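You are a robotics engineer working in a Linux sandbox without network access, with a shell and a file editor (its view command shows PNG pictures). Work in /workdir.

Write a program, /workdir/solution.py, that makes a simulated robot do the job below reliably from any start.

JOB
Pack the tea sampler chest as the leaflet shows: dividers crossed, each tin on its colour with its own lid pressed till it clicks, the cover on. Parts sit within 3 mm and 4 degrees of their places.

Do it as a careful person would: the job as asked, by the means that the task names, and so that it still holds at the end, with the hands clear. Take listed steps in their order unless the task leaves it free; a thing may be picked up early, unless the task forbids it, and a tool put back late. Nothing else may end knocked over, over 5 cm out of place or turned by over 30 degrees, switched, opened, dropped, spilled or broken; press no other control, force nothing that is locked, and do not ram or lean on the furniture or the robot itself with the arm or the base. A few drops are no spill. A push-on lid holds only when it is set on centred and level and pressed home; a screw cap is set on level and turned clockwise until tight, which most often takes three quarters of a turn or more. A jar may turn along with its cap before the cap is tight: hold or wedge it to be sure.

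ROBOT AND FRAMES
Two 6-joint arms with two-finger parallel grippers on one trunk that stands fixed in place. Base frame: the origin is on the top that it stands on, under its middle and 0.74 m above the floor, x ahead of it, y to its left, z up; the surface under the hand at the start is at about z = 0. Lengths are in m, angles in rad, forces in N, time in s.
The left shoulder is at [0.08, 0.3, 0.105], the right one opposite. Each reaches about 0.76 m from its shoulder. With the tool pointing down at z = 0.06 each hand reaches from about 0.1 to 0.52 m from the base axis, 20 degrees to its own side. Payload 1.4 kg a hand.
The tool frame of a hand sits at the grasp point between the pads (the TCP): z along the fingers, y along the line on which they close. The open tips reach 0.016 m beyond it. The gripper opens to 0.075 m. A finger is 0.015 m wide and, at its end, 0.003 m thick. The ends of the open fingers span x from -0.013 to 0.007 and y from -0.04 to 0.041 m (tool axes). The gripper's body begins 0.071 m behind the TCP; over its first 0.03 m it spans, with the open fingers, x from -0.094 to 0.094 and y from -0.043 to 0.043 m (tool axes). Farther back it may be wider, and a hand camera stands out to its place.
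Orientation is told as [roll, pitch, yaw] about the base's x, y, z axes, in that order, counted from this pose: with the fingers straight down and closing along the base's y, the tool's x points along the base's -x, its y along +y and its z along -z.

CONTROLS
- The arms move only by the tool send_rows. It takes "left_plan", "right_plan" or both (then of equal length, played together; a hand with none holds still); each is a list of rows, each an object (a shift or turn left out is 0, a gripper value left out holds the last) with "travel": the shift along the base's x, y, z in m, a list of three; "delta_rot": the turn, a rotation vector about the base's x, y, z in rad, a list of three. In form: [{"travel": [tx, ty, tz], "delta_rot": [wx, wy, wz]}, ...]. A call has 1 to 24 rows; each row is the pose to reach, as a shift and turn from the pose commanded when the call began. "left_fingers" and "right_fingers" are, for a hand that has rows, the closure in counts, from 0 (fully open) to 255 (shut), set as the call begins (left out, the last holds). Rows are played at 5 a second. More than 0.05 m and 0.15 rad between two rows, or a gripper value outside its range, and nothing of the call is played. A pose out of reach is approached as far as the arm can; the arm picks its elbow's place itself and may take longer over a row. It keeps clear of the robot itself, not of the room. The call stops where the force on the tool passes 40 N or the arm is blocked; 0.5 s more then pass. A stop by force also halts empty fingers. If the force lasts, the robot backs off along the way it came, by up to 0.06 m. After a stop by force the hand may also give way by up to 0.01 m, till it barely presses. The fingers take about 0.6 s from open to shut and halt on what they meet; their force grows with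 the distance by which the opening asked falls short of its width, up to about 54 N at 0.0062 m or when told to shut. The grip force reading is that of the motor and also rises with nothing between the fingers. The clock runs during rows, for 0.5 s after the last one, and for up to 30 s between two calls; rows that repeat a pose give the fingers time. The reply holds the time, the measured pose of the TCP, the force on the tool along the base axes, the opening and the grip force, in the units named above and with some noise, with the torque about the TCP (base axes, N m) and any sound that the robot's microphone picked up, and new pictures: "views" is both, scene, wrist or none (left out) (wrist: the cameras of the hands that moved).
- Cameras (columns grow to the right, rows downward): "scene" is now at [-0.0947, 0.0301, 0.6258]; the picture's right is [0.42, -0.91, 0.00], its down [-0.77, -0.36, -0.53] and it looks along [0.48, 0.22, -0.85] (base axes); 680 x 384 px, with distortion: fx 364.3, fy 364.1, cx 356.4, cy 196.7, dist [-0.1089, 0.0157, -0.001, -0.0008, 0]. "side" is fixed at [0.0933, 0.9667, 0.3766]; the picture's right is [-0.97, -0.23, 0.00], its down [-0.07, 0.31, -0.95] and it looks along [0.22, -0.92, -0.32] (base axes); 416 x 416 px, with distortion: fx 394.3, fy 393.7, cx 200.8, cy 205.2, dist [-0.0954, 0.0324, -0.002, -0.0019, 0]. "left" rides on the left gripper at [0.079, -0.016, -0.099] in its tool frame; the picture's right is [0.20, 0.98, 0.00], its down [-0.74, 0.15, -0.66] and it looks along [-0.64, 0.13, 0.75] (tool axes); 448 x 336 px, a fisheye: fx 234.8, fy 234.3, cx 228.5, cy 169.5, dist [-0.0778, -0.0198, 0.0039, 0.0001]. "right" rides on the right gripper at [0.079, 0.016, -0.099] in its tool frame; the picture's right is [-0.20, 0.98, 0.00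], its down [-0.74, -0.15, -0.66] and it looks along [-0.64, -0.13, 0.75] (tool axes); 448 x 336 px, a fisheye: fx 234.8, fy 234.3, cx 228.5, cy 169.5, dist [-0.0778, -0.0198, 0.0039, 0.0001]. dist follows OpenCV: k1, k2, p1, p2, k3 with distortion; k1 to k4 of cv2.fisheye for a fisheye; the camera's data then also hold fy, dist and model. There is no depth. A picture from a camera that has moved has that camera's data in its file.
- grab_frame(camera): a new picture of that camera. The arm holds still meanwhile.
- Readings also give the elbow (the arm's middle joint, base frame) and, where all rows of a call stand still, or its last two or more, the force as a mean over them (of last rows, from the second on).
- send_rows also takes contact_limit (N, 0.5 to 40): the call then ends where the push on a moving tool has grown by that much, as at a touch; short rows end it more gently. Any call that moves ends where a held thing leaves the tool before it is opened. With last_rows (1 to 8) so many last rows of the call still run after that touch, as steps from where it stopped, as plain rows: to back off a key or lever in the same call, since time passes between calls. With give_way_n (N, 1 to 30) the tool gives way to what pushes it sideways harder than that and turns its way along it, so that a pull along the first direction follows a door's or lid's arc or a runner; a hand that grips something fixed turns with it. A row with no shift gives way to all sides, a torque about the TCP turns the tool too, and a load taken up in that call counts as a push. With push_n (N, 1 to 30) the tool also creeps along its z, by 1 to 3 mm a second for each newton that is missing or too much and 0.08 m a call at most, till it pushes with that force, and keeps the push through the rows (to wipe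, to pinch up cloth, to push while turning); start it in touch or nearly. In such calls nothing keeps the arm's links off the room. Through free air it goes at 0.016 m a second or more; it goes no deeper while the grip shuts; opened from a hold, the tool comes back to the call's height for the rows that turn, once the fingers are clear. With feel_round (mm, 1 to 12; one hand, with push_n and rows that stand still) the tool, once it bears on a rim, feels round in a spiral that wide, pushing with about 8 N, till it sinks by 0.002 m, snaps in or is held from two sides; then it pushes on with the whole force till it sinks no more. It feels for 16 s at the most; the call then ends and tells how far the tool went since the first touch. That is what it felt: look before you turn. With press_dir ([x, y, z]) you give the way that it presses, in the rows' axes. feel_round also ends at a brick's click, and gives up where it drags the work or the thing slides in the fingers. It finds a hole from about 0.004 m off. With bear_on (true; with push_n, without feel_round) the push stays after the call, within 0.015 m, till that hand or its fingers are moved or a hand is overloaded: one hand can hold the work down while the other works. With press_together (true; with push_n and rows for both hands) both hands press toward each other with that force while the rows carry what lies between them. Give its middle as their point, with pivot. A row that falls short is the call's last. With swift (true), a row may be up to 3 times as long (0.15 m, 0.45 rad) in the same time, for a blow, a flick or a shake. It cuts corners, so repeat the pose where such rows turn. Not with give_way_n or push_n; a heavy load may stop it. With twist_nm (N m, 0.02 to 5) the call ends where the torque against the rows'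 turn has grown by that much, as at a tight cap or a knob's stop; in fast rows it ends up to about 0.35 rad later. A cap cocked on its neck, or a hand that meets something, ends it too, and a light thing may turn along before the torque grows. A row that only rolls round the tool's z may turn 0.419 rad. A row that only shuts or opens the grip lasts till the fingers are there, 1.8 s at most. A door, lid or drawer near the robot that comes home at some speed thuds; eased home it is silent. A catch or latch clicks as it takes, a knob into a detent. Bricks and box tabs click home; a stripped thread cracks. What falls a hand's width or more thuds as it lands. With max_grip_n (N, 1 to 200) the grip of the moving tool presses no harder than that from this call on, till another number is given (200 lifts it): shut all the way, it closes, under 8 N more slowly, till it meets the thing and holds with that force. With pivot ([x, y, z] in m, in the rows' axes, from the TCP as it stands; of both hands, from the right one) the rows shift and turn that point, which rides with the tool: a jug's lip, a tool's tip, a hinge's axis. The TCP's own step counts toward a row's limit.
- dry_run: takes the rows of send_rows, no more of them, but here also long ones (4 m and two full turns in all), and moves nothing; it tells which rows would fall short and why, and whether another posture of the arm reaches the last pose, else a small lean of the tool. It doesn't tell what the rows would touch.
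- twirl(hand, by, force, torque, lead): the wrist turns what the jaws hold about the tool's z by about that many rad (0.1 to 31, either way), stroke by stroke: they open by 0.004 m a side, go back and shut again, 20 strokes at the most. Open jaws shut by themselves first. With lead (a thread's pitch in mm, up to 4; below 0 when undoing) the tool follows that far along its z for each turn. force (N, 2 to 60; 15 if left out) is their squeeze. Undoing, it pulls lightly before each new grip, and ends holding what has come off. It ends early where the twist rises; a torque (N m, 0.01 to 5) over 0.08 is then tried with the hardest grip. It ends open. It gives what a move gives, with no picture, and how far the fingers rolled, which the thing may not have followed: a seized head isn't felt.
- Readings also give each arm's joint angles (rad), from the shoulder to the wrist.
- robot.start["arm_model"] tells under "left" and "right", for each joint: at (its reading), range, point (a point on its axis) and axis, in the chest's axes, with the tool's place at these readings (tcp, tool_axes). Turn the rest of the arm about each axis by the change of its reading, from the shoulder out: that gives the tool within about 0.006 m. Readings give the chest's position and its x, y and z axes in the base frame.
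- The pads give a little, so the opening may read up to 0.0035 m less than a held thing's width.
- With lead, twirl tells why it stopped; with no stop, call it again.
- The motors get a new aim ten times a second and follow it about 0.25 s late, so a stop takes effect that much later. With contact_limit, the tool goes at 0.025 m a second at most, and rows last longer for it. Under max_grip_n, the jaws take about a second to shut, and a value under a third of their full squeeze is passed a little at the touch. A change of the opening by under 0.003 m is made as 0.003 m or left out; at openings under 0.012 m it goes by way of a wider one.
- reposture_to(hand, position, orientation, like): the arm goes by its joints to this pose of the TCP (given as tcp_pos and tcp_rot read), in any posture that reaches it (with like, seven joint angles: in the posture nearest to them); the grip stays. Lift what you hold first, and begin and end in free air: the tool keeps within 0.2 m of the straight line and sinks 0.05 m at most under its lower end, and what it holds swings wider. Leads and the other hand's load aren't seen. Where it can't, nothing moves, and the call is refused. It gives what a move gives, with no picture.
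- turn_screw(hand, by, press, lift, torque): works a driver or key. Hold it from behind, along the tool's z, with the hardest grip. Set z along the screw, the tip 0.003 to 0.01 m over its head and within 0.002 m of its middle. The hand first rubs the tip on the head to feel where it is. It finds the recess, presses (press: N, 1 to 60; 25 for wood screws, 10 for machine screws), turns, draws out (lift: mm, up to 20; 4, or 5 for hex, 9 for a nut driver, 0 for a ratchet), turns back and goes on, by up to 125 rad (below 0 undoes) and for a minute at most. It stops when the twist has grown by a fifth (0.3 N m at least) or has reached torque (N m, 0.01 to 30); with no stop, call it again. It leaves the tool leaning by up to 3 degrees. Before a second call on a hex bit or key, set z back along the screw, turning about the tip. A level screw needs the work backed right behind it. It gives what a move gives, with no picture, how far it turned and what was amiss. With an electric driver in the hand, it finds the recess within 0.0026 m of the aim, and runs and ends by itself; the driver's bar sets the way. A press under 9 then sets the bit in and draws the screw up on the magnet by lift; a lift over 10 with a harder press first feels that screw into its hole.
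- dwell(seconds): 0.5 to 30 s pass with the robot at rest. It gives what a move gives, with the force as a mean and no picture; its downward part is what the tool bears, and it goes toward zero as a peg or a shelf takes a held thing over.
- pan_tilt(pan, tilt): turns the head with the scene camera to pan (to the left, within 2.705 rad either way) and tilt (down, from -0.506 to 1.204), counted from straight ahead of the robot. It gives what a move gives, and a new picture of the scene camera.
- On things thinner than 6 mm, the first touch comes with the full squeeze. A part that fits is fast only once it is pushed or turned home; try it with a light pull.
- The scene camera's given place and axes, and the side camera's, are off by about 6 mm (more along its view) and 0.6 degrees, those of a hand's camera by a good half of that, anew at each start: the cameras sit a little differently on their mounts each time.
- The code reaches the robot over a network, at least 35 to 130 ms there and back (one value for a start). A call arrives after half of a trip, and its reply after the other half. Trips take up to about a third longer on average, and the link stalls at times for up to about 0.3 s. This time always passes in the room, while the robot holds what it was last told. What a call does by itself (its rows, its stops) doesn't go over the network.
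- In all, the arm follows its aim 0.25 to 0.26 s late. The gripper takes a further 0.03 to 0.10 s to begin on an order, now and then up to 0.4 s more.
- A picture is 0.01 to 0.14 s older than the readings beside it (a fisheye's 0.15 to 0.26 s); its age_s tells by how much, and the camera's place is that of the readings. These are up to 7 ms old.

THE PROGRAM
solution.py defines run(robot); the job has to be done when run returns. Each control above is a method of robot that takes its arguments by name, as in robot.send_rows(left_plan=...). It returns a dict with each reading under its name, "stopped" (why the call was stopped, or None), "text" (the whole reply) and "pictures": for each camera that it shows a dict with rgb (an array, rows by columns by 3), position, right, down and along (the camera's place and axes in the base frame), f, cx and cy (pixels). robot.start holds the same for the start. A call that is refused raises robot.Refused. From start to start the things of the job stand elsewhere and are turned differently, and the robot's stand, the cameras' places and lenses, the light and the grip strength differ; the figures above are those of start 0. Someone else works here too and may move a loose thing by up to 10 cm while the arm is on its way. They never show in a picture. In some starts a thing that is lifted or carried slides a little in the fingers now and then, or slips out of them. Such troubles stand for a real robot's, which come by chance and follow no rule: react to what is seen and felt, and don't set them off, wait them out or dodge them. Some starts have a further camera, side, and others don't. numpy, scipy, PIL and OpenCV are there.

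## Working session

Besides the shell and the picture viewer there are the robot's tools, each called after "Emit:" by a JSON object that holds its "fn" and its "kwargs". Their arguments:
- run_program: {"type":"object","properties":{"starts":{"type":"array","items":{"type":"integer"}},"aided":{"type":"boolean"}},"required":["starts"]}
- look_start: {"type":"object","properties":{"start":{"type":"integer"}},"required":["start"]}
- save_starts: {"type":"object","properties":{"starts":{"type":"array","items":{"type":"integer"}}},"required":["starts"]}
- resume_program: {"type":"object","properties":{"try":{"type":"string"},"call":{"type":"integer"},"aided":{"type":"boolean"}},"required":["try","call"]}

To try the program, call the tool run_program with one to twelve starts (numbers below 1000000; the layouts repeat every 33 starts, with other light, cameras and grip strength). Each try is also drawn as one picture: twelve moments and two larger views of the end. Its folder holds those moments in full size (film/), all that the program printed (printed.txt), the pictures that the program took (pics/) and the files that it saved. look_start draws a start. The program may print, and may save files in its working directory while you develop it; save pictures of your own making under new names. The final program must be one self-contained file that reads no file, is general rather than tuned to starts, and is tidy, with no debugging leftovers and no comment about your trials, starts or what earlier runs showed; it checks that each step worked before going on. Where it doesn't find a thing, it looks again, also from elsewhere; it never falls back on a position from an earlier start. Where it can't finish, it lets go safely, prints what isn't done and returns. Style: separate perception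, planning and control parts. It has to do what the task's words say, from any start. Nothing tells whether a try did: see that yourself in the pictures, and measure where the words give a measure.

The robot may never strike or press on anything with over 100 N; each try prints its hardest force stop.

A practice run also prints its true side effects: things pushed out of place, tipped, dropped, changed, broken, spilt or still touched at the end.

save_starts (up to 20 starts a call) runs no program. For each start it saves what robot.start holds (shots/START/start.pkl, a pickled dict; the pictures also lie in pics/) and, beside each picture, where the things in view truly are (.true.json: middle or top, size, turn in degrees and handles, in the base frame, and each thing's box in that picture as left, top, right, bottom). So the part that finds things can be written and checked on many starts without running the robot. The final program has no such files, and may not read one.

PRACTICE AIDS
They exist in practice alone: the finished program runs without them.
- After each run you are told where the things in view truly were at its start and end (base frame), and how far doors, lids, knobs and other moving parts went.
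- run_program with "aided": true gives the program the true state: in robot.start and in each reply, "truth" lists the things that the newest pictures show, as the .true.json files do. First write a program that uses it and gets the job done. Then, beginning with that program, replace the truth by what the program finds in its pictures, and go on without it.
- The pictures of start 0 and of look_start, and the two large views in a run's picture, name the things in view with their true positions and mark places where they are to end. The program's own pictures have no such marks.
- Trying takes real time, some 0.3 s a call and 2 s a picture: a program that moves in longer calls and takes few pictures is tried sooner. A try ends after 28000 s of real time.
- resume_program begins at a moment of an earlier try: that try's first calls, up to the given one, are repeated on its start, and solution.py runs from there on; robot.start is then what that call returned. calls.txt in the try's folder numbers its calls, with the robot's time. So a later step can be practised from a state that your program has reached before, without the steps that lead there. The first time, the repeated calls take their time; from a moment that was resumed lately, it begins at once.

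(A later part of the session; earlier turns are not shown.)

Emit:
{"fn": "run_program", "kwargs": {"starts": [151,153,154,155,156,157,158,159,160,161,162,163], "aided": false}}

```text
start 151: the program ran to its end; ended at 590 s after 439 calls; force stops 0; side effects: none; picture: runs/060_start151/film.png
truly, at the start (base frame, m): sampler chest middle [0.331, 0.071, 0.021], turned 15.0 degrees; dark divider middle [0.204, 0.236, 0.025], turned -58.0 degrees; pale divider middle [0.249, 0.263, 0.025], turned -58.0 degrees; red tea tin middle [0.097, -0.077, 0.029], turned -125.0 degrees; yellow tea tin middle [0.436, -0.087, 0.029], turned 65.0 degrees; green tea tin middle [0.549, -0.2, 0.029], turned 15.0 degrees; blue tea tin middle [0.148, 0.015, 0.029], turned 139.0 degrees; chest cover middle [0.416, 0.281, 0.035], turned 88.0 degrees; red tin lid middle [0.301, -0.17, 0.008], turned -154.0 degrees; yellow tin lid middle [0.195, -0.088, 0.008], turned -108.0 degrees; green tin lid middle [0.16, -0.184, 0.008], turned -46.0 degrees; blue tin lid middle [0.231, -0.284, 0.008], turned 79.0 degrees; divider block middle [0.227, 0.249, 0.01], turned -58.0 degrees; leaflet middle [0.637, 0.07, 0.133], turned -98.0 degrees
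truly, at the end (base frame, m): sampler chest middle [0.332, 0.073, 0.021], turned 16.0 degrees; dark divider middle [0.332, 0.073, 0.025], turned 16.0 degrees; pale divider middle [0.332, 0.074, 0.025], turned -74.0 degrees; red tea tin middle [0.292, 0.095, 0.037], turned -96.0 degrees; yellow tea tin middle [0.355, 0.111, 0.037], turned 110.0 degrees; green tea tin middle [0.309, 0.035, 0.037], turned 31.0 degrees; blue tea tin middle [0.37, 0.052, 0.037], turned -175.0 degrees; chest cover middle [0.331, 0.073, 0.065], turned 15.0 degrees; red tin lid middle [0.292, 0.095, 0.063], turned -124.0 degrees; yellow tin lid middle [0.355, 0.111, 0.063], turned -108.0 degrees; green tin lid middle [0.309, 0.035, 0.063], turned 0.0 degrees; blue tin lid middle [0.37, 0.052, 0.063], turned 169.0 degrees; divider block middle [0.226, 0.249, 0.01], turned -58.0 degrees

start 153: the program ran to its end; ended at 527 s after 388 calls; force stops 0; side effects: none; picture: runs/060_start153/film.png
truly, at the start (base frame, m): sampler chest middle [0.31, 0.115, 0.021], turned -81.0 degrees; dark divider middle [0.208, 0.3, 0.025], turned -78.0 degrees; pale divider middle [0.259, 0.311, 0.025], turned -78.0 degrees; red tea tin middle [0.133, 0.183, 0.029], turned 52.0 degrees; yellow tea tin middle [0.277, -0.16, 0.029], turned -151.0 degrees; green tea tin middle [0.41, -0.104, 0.029], turned 154.0 degrees; blue tea tin middle [0.601, -0.146, 0.029], turned -70.0 degrees; chest cover middle [0.406, 0.338, 0.035], turned -74.0 degrees; red tin lid middle [0.442, 0.02, 0.008], turned 169.0 degrees; yellow tin lid middle [0.478, -0.194, 0.008], turned 101.0 degrees; green tin lid middle [0.171, -0.052, 0.008], turned 127.0 degrees; blue tin lid middle [0.377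, -0.31, 0.008], turned 103.0 degrees; divider block middle [0.233, 0.305, 0.01], turned -78.0 degrees; leaflet middle [0.62, 0.133, 0.133], turned -88.0 degrees
truly, at the end (base frame, m): sampler chest middle [0.31, 0.115, 0.021], turned -81.0 degrees; dark divider middle [0.31, 0.116, 0.025], turned -81.0 degrees; pale divider middle [0.309, 0.115, 0.025], turned 9.0 degrees; red tea tin middle [0.336, 0.152, 0.037], turned 61.0 degrees; yellow tea tin middle [0.346, 0.087, 0.037], turned -112.0 degrees; green tea tin middle [0.274, 0.142, 0.037], turned 163.0 degrees; blue tea tin middle [0.284, 0.079, 0.037], turned -48.0 degrees; chest cover middle [0.31, 0.115, 0.065], turned -82.0 degrees; red tin lid middle [0.336, 0.152, 0.063], turned 150.0 degrees; yellow tin lid middle [0.346, 0.087, 0.063], turned 140.0 degrees; green tin lid middle [0.274, 0.142, 0.063], turned 106.0 degrees; blue tin lid middle [0.284, 0.079, 0.063], turned 160.0 degrees; divider block middle [0.229, 0.305, 0.01], turned -78.0 degrees

start 154: the program ran to its end; ended at 641 s after 432 calls; force stops 0; side effects: none; picture: runs/060_start154/film.png
truly, at the start (base frame, m): sampler chest middle [0.201, 0.175, 0.021], turned -12.0 degrees; dark divider middle [0.157, 0.407, 0.025], turned -111.0 degrees; pale divider middle [0.205, 0.389, 0.025], turned -111.0 degrees; red tea tin middle [0.262, -0.213, 0.029], turned 125.0 degrees; yellow tea tin middle [0.26, -0.063, 0.029], turned -32.0 degrees; green tea tin middle [0.356, 0.294, 0.029], turned -16.0 degrees; blue tea tin middle [0.061, 0.09, 0.029], turned -95.0 degrees; chest cover middle [0.362, 0.507, 0.035], turned 146.0 degrees; red tin lid middle [0.367, 0.132, 0.008], turned 171.0 degrees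; yellow tin lid middle [0.138, 0.001, 0.008], turned 41.0 degrees; green tin lid middle [0.028, -0.124, 0.008], turned 161.0 degrees; blue tin lid middle [0.405, -0.022, 0.008], turned 161.0 degrees; leaflet middle [0.581, 0.118, 0.133], turned -83.0 degrees; divider block middle [0.181, 0.398, 0.01], turned -111.0 degrees
truly, at the end (base frame, m): sampler chest middle [0.201, 0.175, 0.021], turned -12.0 degrees; dark divider middle [0.201, 0.175, 0.025], turned 168.0 degrees; pale divider middle [0.201, 0.175, 0.025], turned 78.0 degrees; red tea tin middle [0.175, 0.211, 0.037], turned -157.0 degrees; yellow tea tin middle [0.24, 0.199, 0.037], turned 1.0 degrees; green tea tin middle [0.162, 0.153, 0.037], turned -103.0 degrees; blue tea tin middle [0.227, 0.139, 0.037], turned -122.0 degrees; chest cover middle [0.2, 0.176, 0.065], turned -12.0 degrees; red tin lid middle [0.175, 0.211, 0.063], turned -127.0 degrees; yellow tin lid middle [0.24, 0.199, 0.063], turned 60.0 degrees; green tin lid middle [0.162, 0.153, 0.063], turned -152.0 degrees; blue tin lid middle [0.227, 0.139, 0.063], turned 150.0 degrees; divider block middle [0.179, 0.398, 0.01], turned -111.0 degrees
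The red lid: it did not click.

start 155: the program ran to its end; ended at 587 s after 421 calls; force stops 0; side effects: none; picture: runs/060_start155/film.png
truly, at the start (base frame, m): sampler chest middle [0.24, 0.158, 0.021], turned 89.0 degrees; dark divider middle [0.202, 0.357, 0.025], turned -92.0 degrees; pale divider middle [0.254, 0.355, 0.025], turned -92.0 degrees; red tea tin middle [0.411, 0.156, 0.029], turned 109.0 degrees; yellow tea tin middle [0.402, -0.088, 0.029], turned 177.0 degrees; green tea tin middle [0.526, -0.148, 0.029], turned -82.0 degrees; blue tea tin middle [0.214, -0.131, 0.029], turned -148.0 degrees; chest cover middle [0.407, 0.382, 0.035], turned 99.0 degrees; red tin lid middle [0.432, -0.004, 0.008], turned -115.0 degrees; yellow tin lid middle [0.31, -0.013, 0.008], turned -23.0 degrees; green tin lid middle [0.21, -0.261, 0.008], turned 64.0 degrees; blue tin lid middle [0.426, -0.175, 0.008], turned -145.0 degrees; divider block middle [0.228, 0.356, 0.01], turned -92.0 degrees; leaflet middle [0.64, 0.166, 0.133], turned -99.0 degrees
truly, at the end (base frame, m): sampler chest middle [0.24, 0.158, 0.021], turned 89.0 degrees; dark divider middle [0.24, 0.158, 0.025], turned 89.0 degrees; pale divider middle [0.24, 0.158, 0.025], turned 179.0 degrees; red tea tin middle [0.208, 0.126, 0.037], turned 63.0 degrees; yellow tea tin middle [0.209, 0.191, 0.037], turned -139.0 degrees; green tea tin middle [0.269, 0.125, 0.037], turned -69.0 degrees; blue tea tin middle [0.271, 0.19, 0.037], turned -119.0 degrees; chest cover middle [0.241, 0.157, 0.065], turned 89.0 degrees; red tin lid middle [0.208, 0.126, 0.063], turned -115.0 degrees; yellow tin lid middle [0.209, 0.191, 0.063], turned -9.0 degrees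; green tin lid middle [0.269, 0.125, 0.063], turned 48.0 degrees; blue tin lid middle [0.271, 0.19, 0.063], turned -117.0 degrees; divider block middle [0.224, 0.356, 0.01], turned -93.0 degrees
The green lid: stopped in row 6 (right hand): the held thing left the tool; the commanded pose is now the measured one.
The green lid: stopped in row 6 (right hand): the held thing left the tool; the commanded pose is now the measured one.
The green lid: the left arm has no free way.

start 156: the program ran to its end; ended at 555 s after 405 calls; force stops 0; side effects: none; picture: runs/060_start156/film.png
truly, at the start (base frame, m): sampler chest middle [0.361, 0.358, 0.021], turned 173.0 degrees; dark divider middle [0.122, 0.424, 0.025], turned -86.0 degrees; pale divider middle [0.174, 0.427, 0.025], turned -86.0 degrees; red tea tin middle [0.302, 0.21, 0.029], turned -146.0 degrees; yellow tea tin middle [0.182, 0.263, 0.029], turned -76.0 degrees; green tea tin middle [0.14, 0.112, 0.029], turned -13.0 degrees; blue tea tin middle [0.431, 0.102, 0.029], turned -98.0 degrees; chest cover middle [0.387, 0.541, 0.035], turned -95.0 degrees; red tin lid middle [0.466, 0.201, 0.008], turned -95.0 degrees; yellow tin lid middle [0.383, -0.039, 0.008], turned 26.0 degrees; green tin lid middle [0.099, 0.019, 0.008], turned -103.0 degrees; blue tin lid middle [0.302, 0.119, 0.008], turned -88.0 degrees; leaflet middle [0.611, 0.403, 0.133], turned -89.0 degrees; divider block middle [0.148, 0.426, 0.01], turned -86.0 degrees
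truly, at the end (base frame, m): sampler chest middle [0.361, 0.358, 0.021], turned 173.0 degrees; dark divider middle [0.362, 0.358, 0.025], turned 173.0 degrees; pale divider middle [0.361, 0.358, 0.025], turned -97.0 degrees; red tea tin middle [0.39, 0.324, 0.037], turned -123.0 degrees; yellow tea tin middle [0.324, 0.332, 0.037], turned -82.0 degrees; green tea tin middle [0.397, 0.384, 0.037], turned 20.0 degrees; blue tea tin middle [0.332, 0.393, 0.037], turned -28.0 degrees; chest cover middle [0.36, 0.358, 0.065], turned 173.0 degrees; red tin lid middle [0.39, 0.324, 0.063], turned -42.0 degrees; yellow tin lid middle [0.324, 0.332, 0.063], turned 109.0 degrees; green tin lid middle [0.397, 0.384, 0.063], turned 101.0 degrees; blue tin lid middle [0.332, 0.393, 0.063], turned -19.0 degrees; divider block middle [0.145, 0.425, 0.01], turned -86.0 degrees
The green tin: stopped in row 9 (left hand): the held thing left the tool; the commanded pose is now the measured one.

start 157: the program ran to its end; ended at 580 s after 413 calls; force stops 0; side effects: none; picture: runs/060_start157/film.png
truly, at the start (base frame, m): sampler chest middle [0.303, -0.05, 0.021], turned -87.0 degrees; dark divider middle [0.119, 0.116, 0.025], turned -114.0 degrees; pale divider middle [0.166, 0.094, 0.025], turned -114.0 degrees; red tea tin middle [0.283, -0.218, 0.029], turned 54.0 degrees; yellow tea tin middle [0.381, -0.23, 0.029], turned 145.0 degrees; green tea tin middle [0.306, -0.408, 0.029], turned 107.0 degrees; blue tea tin middle [0.418, -0.357, 0.029], turned -26.0 degrees; chest cover middle [0.385, 0.202, 0.035], turned -101.0 degrees; red tin lid middle [0.455, -0.063, 0.008], turned -96.0 degrees; yellow tin lid middle [0.14, -0.422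, 0.008], turned -3.0 degrees; green tin lid middle [0.134, -0.124, 0.008], turned 135.0 degrees; blue tin lid middle [0.174, -0.279, 0.008], turned 35.0 degrees; leaflet middle [0.617, -0.09, 0.133], turned -94.0 degrees; divider block middle [0.143, 0.105, 0.01], turned -114.0 degrees
truly, at the end (base frame, m): sampler chest middle [0.303, -0.05, 0.021], turned -87.0 degrees; dark divider middle [0.303, -0.05, 0.025], turned -87.0 degrees; pale divider middle [0.303, -0.05, 0.025], turned -177.0 degrees; red tea tin middle [0.332, -0.017, 0.037], turned 57.0 degrees; yellow tea tin middle [0.335, -0.08, 0.037], turned -168.0 degrees; green tea tin middle [0.271, -0.019, 0.037], turned 155.0 degrees; blue tea tin middle [0.275, -0.083, 0.037], turned 35.0 degrees; chest cover middle [0.303, -0.049, 0.065], turned -87.0 degrees; red tin lid middle [0.332, -0.017, 0.063], turned -93.0 degrees; yellow tin lid middle [0.335, -0.08, 0.063], turned -45.0 degrees; green tin lid middle [0.271, -0.019, 0.063], turned 122.0 degrees; blue tin lid middle [0.275, -0.083, 0.063], turned 38.0 degrees; divider block middle [0.142, 0.106, 0.01], turned -115.0 degrees

start 158: the program ran to its end; ended at 519 s after 386 calls; force stops 0; side effects: none; picture: runs/060_start158/film.png
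truly, at the start (base frame, m): sampler chest middle [0.312, -0.134, 0.021], turned -92.0 degrees; dark divider middle [0.177, 0.089, 0.025], turned -105.0 degrees; pale divider middle [0.227, 0.076, 0.025], turned -105.0 degrees; red tea tin middle [0.254, -0.474, 0.029], turned -137.0 degrees; yellow tea tin middle [0.346, -0.375, 0.029], turned -117.0 degrees; green tea tin middle [0.474, -0.133, 0.029], turned -179.0 degrees; blue tea tin middle [0.159, -0.247, 0.029], turned 102.0 degrees; chest cover middle [0.416, 0.074, 0.035], turned -100.0 degrees; red tin lid middle [0.161, -0.082, 0.008], turned -86.0 degrees; yellow tin lid middle [0.127, -0.551, 0.008], turned 82.0 degrees; green tin lid middle [0.483, -0.398, 0.008], turned -110.0 degrees; blue tin lid middle [0.068, -0.466, 0.008], turned -152.0 degrees; leaflet middle [0.635, -0.12, 0.133], turned -87.0 degrees; divider block middle [0.202, 0.083, 0.01], turned -105.0 degrees
truly, at the end (base frame, m): sampler chest middle [0.312, -0.134, 0.021], turned -92.0 degrees; dark divider middle [0.312, -0.135, 0.025], turned -92.0 degrees; pale divider middle [0.312, -0.134, 0.025], turned 178.0 degrees; red tea tin middle [0.343, -0.103, 0.037], turned -79.0 degrees; yellow tea tin middle [0.342, -0.168, 0.037], turned -44.0 degrees; green tea tin middle [0.283, -0.1, 0.037], turned 179.0 degrees; blue tea tin middle [0.281, -0.166, 0.037], turned 70.0 degrees; chest cover middle [0.313, -0.133, 0.065], turned -92.0 degrees; red tin lid middle [0.343, -0.103, 0.063], turned -102.0 degrees; yellow tin lid middle [0.342, -0.168, 0.063], turned -160.0 degrees; green tin lid middle [0.283, -0.1, 0.063], turned -68.0 degrees; blue tin lid middle [0.281, -0.166, 0.063], turned 11.0 degrees; divider block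 middle [0.204, 0.082, 0.01], turned -105.0 degrees

start 159: the program ran to its end; ended at 578 s after 410 calls; force stops 0; side effects: none; picture: runs/060_start159/film.png
truly, at the start (base frame, m): sampler chest middle [0.226, 0.155, 0.021], turned -179.0 degrees; dark divider middle [0.181, 0.319, 0.025], turned -62.0 degrees; pale divider middle [0.227, 0.344, 0.025], turned -62.0 degrees; red tea tin middle [0.269, -0.068, 0.029], turned 71.0 degrees; yellow tea tin middle [0.155, -0.038, 0.029], turned 59.0 degrees; green tea tin middle [0.411, 0.097, 0.029], turned 179.0 degrees; blue tea tin middle [0.225, -0.15, 0.029], turned 179.0 degrees; chest cover middle [0.388, 0.333, 0.035], turned -98.0 degrees; red tin lid middle [0.361, -0.104, 0.008], turned -99.0 degrees; yellow tin lid middle [0.329, -0.186, 0.008], turned 95.0 degrees; green tin lid middle [0.47, -0.22, 0.008], turned -178.0 degrees; blue tin lid middle [0.264, -0.273, 0.008], turned -89.0 degrees; divider block middle [0.204, 0.332, 0.01], turned -62.0 degrees; leaflet middle [0.612, 0.049, 0.133], turned -82.0 degrees
truly, at the end (base frame, m): sampler chest middle [0.226, 0.155, 0.021], turned -179.0 degrees; dark divider middle [0.227, 0.155, 0.025], turned 1.0 degrees; pale divider middle [0.227, 0.155, 0.025], turned -88.0 degrees; red tea tin middle [0.26, 0.126, 0.037], turned 57.0 degrees; yellow tea tin middle [0.195, 0.123, 0.037], turned 120.0 degrees; green tea tin middle [0.257, 0.187, 0.037], turned 135.0 degrees; blue tea tin middle [0.192, 0.184, 0.037], turned -149.0 degrees; chest cover middle [0.225, 0.156, 0.065], turned -178.0 degrees; red tin lid middle [0.26, 0.126, 0.063], turned -83.0 degrees; yellow tin lid middle [0.195, 0.123, 0.063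], turned 111.0 degrees; green tin lid middle [0.257, 0.187, 0.063], turned -131.0 degrees; blue tin lid middle [0.192, 0.184, 0.063], turned -12.0 degrees; divider block middle [0.203, 0.331, 0.01], turned -62.0 degrees
The blue tin: the left arm cannot get down to it.
The blue lid: the right arm cannot get down to it.
The blue lid: it did not click.

start 160: the program ran to its end; ended at 591 s after 416 calls; force stops 0; side effects: none; picture: runs/060_start160/film.png
truly, at the start (base frame, m): sampler chest middle [0.235, 0.139, 0.021], turned -16.0 degrees; dark divider middle [0.21, 0.358, 0.025], turned -98.0 degrees; pale divider middle [0.262, 0.351, 0.025], turned -98.0 degrees; red tea tin middle [0.076, -0.09, 0.029], turned 150.0 degrees; yellow tea tin middle [0.251, -0.054, 0.029], turned 163.0 degrees; green tea tin middle [0.349, -0.246, 0.029], turned -32.0 degrees; blue tea tin middle [0.483, -0.128, 0.029], turned 35.0 degrees; chest cover middle [0.389, 0.37, 0.035], turned -94.0 degrees; red tin lid middle [0.439, 0.233, 0.008], turned -167.0 degrees; yellow tin lid middle [0.149, -0.212, 0.008], turned -4.0 degrees; green tin lid middle [0.437, 0.024, 0.008], turned -76.0 degrees; blue tin lid middle [0.406, 0.148, 0.008], turned 12.0 degrees; divider block middle [0.236, 0.354, 0.01], turned -98.0 degrees; leaflet middle [0.642, 0.164, 0.133], turned -83.0 degrees
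truly, at the end (base frame, m): sampler chest middle [0.235, 0.139, 0.021], turned -16.0 degrees; dark divider middle [0.234, 0.139, 0.025], turned 165.0 degrees; pale divider middle [0.235, 0.14, 0.025], turned 75.0 degrees; red tea tin middle [0.211, 0.178, 0.037], turned -136.0 degrees; yellow tea tin middle [0.275, 0.16, 0.037], turned -168.0 degrees; green tea tin middle [0.195, 0.119, 0.037], turned 27.0 degrees; blue tea tin middle [0.257, 0.1, 0.037], turned 82.0 degrees; chest cover middle [0.234, 0.14, 0.065], turned 164.0 degrees; red tin lid middle [0.211, 0.178, 0.063], turned 178.0 degrees; yellow tin lid middle [0.275, 0.16, 0.063], turned 26.0 degrees; green tin lid middle [0.195, 0.119, 0.063], turned -107.0 degrees; blue tin lid middle [0.257, 0.1, 0.063], turned -19.0 degrees; divider block middle [0.232, 0.355, 0.01], turned -97.0 degrees
The blue tin: stopped in row 5 (right hand): the held thing left the tool; the commanded pose is now the measured one.

start 161: the program ran to its end; ended at 577 s after 418 calls; force stops 0; side effects: none; picture: runs/060_start161/film.png
truly, at the start (base frame, m): sampler chest middle [0.383, 0.04, 0.021], turned 82.0 degrees; dark divider middle [0.162, 0.177, 0.025], turned -72.0 degrees; pale divider middle [0.212, 0.193, 0.025], turned -72.0 degrees; red tea tin middle [0.25, -0.405, 0.029], turned 52.0 degrees; yellow tea tin middle [0.233, 0.034, 0.029], turned 131.0 degrees; green tea tin middle [0.432, -0.136, 0.029], turned 175.0 degrees; blue tea tin middle [0.131, 0.039, 0.029], turned 73.0 degrees; chest cover middle [0.392, 0.285, 0.035], turned -70.0 degrees; red tin lid middle [0.349, -0.234, 0.008], turned 64.0 degrees; yellow tin lid middle [0.085, -0.139, 0.008],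 turned 156.0 degrees; green tin lid middle [0.445, -0.332, 0.008], turned 175.0 degrees; blue tin lid middle [0.327, -0.141, 0.008], turned 180.0 degrees; divider block middle [0.187, 0.185, 0.01], turned -72.0 degrees; leaflet middle [0.648, 0.074, 0.133], turned -84.0 degrees
truly, at the end (base frame, m): sampler chest middle [0.383, 0.041, 0.021], turned 82.0 degrees; dark divider middle [0.382, 0.041, 0.025], turned -98.0 degrees; pale divider middle [0.383, 0.041, 0.025], turned 172.0 degrees; red tea tin middle [0.348, 0.012, 0.037], turned 150.0 degrees; yellow tea tin middle [0.356, 0.077, 0.037], turned 138.0 degrees; green tea tin middle [0.408, 0.004, 0.037], turned 152.0 degrees; blue tea tin middle [0.418, 0.07, 0.037], turned 95.0 degrees; chest cover middle [0.383, 0.041, 0.065], turned -98.0 degrees; red tin lid middle [0.348, 0.012, 0.063], turned 86.0 degrees; yellow tin lid middle [0.356, 0.077, 0.063], turned -152.0 degrees; green tin lid middle [0.408, 0.004, 0.063], turned -163.0 degrees; blue tin lid middle [0.418, 0.07, 0.063], turned -174.0 degrees; divider block middle [0.184, 0.184, 0.01], turned -73.0 degrees

start 162: the program ran to its end; ended at 526 s after 387 calls; force stops 0; side effects: none; picture: runs/060_start162/film.png
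truly, at the start (base frame, m): sampler chest middle [0.31, 0.046, 0.021], turned -88.0 degrees; dark divider middle [0.202, 0.259, 0.025], turned -74.0 degrees; pale divider middle [0.252, 0.273, 0.025], turned -74.0 degrees; red tea tin middle [0.425, -0.125, 0.029], turned -147.0 degrees; yellow tea tin middle [0.292, -0.315, 0.029], turned -3.0 degrees; green tea tin middle [0.505, -0.311, 0.029], turned -154.0 degrees; blue tea tin middle [0.312, -0.113, 0.029], turned -140.0 degrees; chest cover middle [0.424, 0.252, 0.035], turned -86.0 degrees; red tin lid middle [0.207, -0.21, 0.008], turned 150.0 degrees; yellow tin lid middle [0.455, 0.094, 0.008], turned 119.0 degrees; green tin lid middle [0.144, 0.083, 0.008], turned -87.0 degrees; blue tin lid middle [0.092, -0.087, 0.008], turned -158.0 degrees; divider block middle [0.227, 0.266, 0.01], turned -74.0 degrees; leaflet middle [0.637, 0.123, 0.133], turned -96.0 degrees
truly, at the end (base frame, m): sampler chest middle [0.31, 0.046, 0.021], turned -88.0 degrees; dark divider middle [0.31, 0.046, 0.025], turned -88.0 degrees; pale divider middle [0.31, 0.046, 0.025], turned 2.0 degrees; red tea tin middle [0.339, 0.079, 0.037], turned -101.0 degrees; yellow tea tin middle [0.342, 0.013, 0.037], turned 74.0 degrees; green tea tin middle [0.277, 0.077, 0.037], turned -122.0 degrees; blue tea tin middle [0.281, 0.012, 0.037], turned -123.0 degrees; chest cover middle [0.309, 0.047, 0.065], turned -88.0 degrees; red tin lid middle [0.339, 0.079, 0.063], turned -164.0 degrees; yellow tin lid middle [0.342, 0.013, 0.063], turned 106.0 degrees; green tin lid middle [0.277, 0.077, 0.063], turned -70.0 degrees; blue tin lid middle [0.281, 0.012, 0.063], turned -66.0 degrees; divider block middle [0.223, 0.266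, 0.01], turned -74.0 degrees

start 163: the program ran to its end; ended at 770 s after 518 calls; force stops 0; side effects: none; picture: runs/060_start163/film.png
truly, at the start (base frame, m): sampler chest middle [0.371, 0.144, 0.021], turned 171.0 degrees; dark divider middle [0.156, 0.339, 0.025], turned -81.0 degrees; pale divider middle [0.207, 0.347, 0.025], turned -81.0 degrees; red tea tin middle [0.036, -0.093, 0.029], turned 3.0 degrees; yellow tea tin middle [0.187, 0.215, 0.029], turned 172.0 degrees; green tea tin middle [0.308, -0.058, 0.029], turned -154.0 degrees; blue tea tin middle [0.16, 0.014, 0.029], turned -13.0 degrees; chest cover middle [0.38, 0.381, 0.035], turned -178.0 degrees; red tin lid middle [0.351, -0.165, 0.008], turned 76.0 degrees; yellow tin lid middle [0.181, -0.068, 0.008], turned -73.0 degrees; green tin lid middle [0.294, -0.295, 0.008], turned 108.0 degrees; blue tin lid middle [0.442, -0.106, 0.008], turned 70.0 degrees; leaflet middle [0.605, 0.207, 0.133], turned -82.0 degrees; divider block middle [0.181, 0.343, 0.01], turned -81.0 degrees
truly, at the end (base frame, m): sampler chest middle [0.37, 0.144, 0.021], turned 171.0 degrees; dark divider middle [0.371, 0.144, 0.025], turned 171.0 degrees; pale divider middle [0.371, 0.144, 0.025], turned 81.0 degrees; red tea tin middle [0.398, 0.109, 0.037], turned 8.0 degrees; yellow tea tin middle [0.333, 0.118, 0.037], turned 147.0 degrees; green tea tin middle [0.409, 0.169, 0.037], turned -162.0 degrees; blue tea tin middle [0.343, 0.179, 0.037], turned -19.0 degrees; chest cover middle [0.37, 0.144, 0.065], turned 170.0 degrees; red tin lid middle [0.398, 0.109, 0.063], turned 83.0 degrees; yellow tin lid middle [0.333, 0.118, 0.063], turned -52.0 degrees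; green tin lid middle [0.409, 0.169, 0.063], turned 159.0 degrees; blue tin lid middle [0.343, 0.179, 0.063], turned 91.0 degrees; divider block middle [0.177, 0.342, 0.01], turned -81.0 degrees
The blue tin: stopped in row 7 (left hand): the held thing left the tool; the commanded pose is now the measured one.
The cover: stopped in row 6 (left hand): the held thing left the tool; the commanded pose is now the measured one.
```

```bash
cd /workdir && cat tools/chk.py | head -20; python3 tools/chk.py <<'EOF'
151 332 73 16 | 332 73 16 | 332 74 -74 | 292 95 355 111 309 35 370 52 | 331 73 15
153 310 115 -81 | 310 116 -81 | 309 115 9 | 336 152 346 87 274 142 284 79 | 310 115 -82
154 201 175 -12 | 201 175 168 | 201 175 78 | 175 211 240 199 162 153 227 139 | 200 176 -12
155 240 158 89 | 240 158 89 | 240 158 179 | 208 126 209 191 269 125 271 190 | 241 157 89
156 361 358 173 | 362 358 173 | 361 358 -97 | 390 324 324 332 397 384 332 393 | 360 358 173
157 303 -50 -87 | 303 -50 -87 | 303 -50 -177 | 332 -17 335 -80 271 -19 275 -83 | 303 -49 -87
158 312 -134 -92 | 312 -135 -92 | 312 -134 178 | 343 -103 342 -168 283 -100 281 -166 | 313 -133 -92
159 226 155 -179 | 227 155 1 | 227 155 -88 | 260 126 195 123 257 187 192 184 | 225 156 -178
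160 235 139 -16 | 234 139 165 | 235 140 75 | 211 178 275 160 195 119 257 100 | 234 140 164
161 383 41 82 | 382 41 -98 | 383 41 172 | 348 12 356 77 408 4 418 70 | 383 41 -98
162 310 46 -88 | 310 46 -88 | 310 46 2 | 339 79 342 13 277 77 281 12 | 309 47 -88
163 370 144 171 | 371 144 171 | 371 144 81 | 398 109 333 118 409 169 343 179 | 370 144 170
EOF
md5sum solution.py tmp/final_v3.py
```

```text
import sys,numpy as np
SP=np.array([(-32.75,30.75),(32.75,30.75),(-32.75,-30.75),(32.75,-30.75)])
def w(a,p): return abs((a+p/2)%p-p/2)
for l in sys.stdin:
    if not l.strip(): continue
    v=[float(x) for x in l.replace('|',' ').split()]; s=int(v[0]); c=np.array(v[1:3]); a=v[3]
    R=np.array([[np.cos(np.radians(a)),np.sin(np.radians(a))],[-np.sin(np.radians(a)),np.cos(np.radians(a))]])
    d,p,t,cv=v[4:7],v[7:10],np.array(v[10:18]).reshape(4,2),v[18:21]
    n=lambda q:np.hypot(*(np.array(q[:2])-c))
    print(s,'dark %.1f mm %d deg'%(n(d),w(d[2]-a,180)),'pale %.1f mm %d deg'%(n(p),w(p[2]-a-90,180)),'tins',np.linalg.norm((t-c)@R.T-SP,axis=1).round(1),'cover %.1f mm %d deg'%(n(cv),w(cv[2]-a,180)))
151 dark 0.0 mm 0 deg pale 1.0 mm 0 deg tins [1.5 0.6 0.6 2. ] cover 1.0 mm 1 deg
153 dark 1.0 mm 0 deg pale 1.0 mm 0 deg tins [0.8 0.7 0.7 1.4] cover 0.0 mm 1 deg
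154 dark 0.0 mm 0 deg pale 0.0 mm 0 deg tins [1.  0.9 1.4 1. ] cover 1.4 mm 0 deg
155 dark 0.0 mm 0 deg pale 0.0 mm 0 deg tins [0.7 0.9 1.2 0.4] cover 1.4 mm 0 deg
156 dark 1.0 mm 0 deg pale 0.0 mm 0 deg tins [0.6 0.9 0.6 0.5] cover 1.0 mm 0 deg
157 dark 0.0 mm 0 deg pale 0.0 mm 0 deg tins [1.3 1.2 0.4 1.6] cover 1.0 mm 0 deg
158 dark 1.0 mm 0 deg pale 0.0 mm 0 deg tins [1.1 0.5 0.6 0.9] cover 1.4 mm 0 deg
159 dark 1.0 mm 0 deg pale 1.0 mm 1 deg tins [1.4 1.4 1.4 1.4] cover 1.4 mm 1 deg
160 dark 1.0 mm 1 deg pale 1.0 mm 1 deg tins [1.1 0.5 0.5 1.1] cover 1.4 mm 0 deg
161 dark 1.0 mm 0 deg pale 0.0 mm 0 deg tins [0.8 1.3 0.9 0.8] cover 0.0 mm 0 deg
162 dark 0.0 mm 0 deg pale 0.0 mm 0 deg tins [1.  1.3 1.3 0.6] cover 1.4 mm 0 deg
163 dark 1.0 mm 0 deg pale 1.0 mm 0 deg tins [0.7 0.8 1.9 0.7] cover 0.0 mm 1 deg
2960a4f58d158a4a711bff9f1c2add05  solution.py
2960a4f58d158a4a711bff9f1c2add05  tmp/final_v3.py
```

View /workdir/runs/060_start163/film.png

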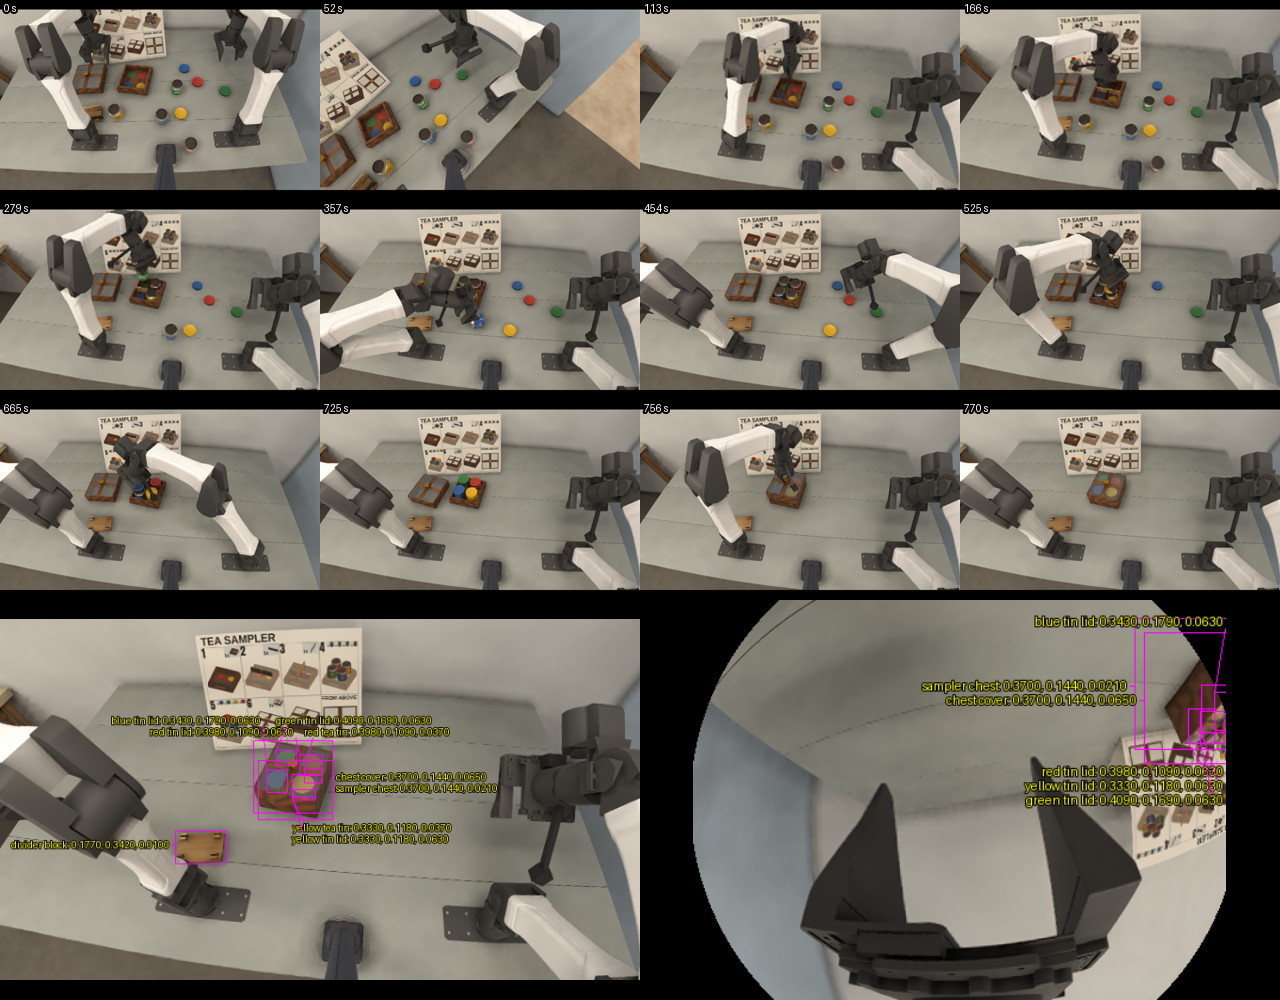

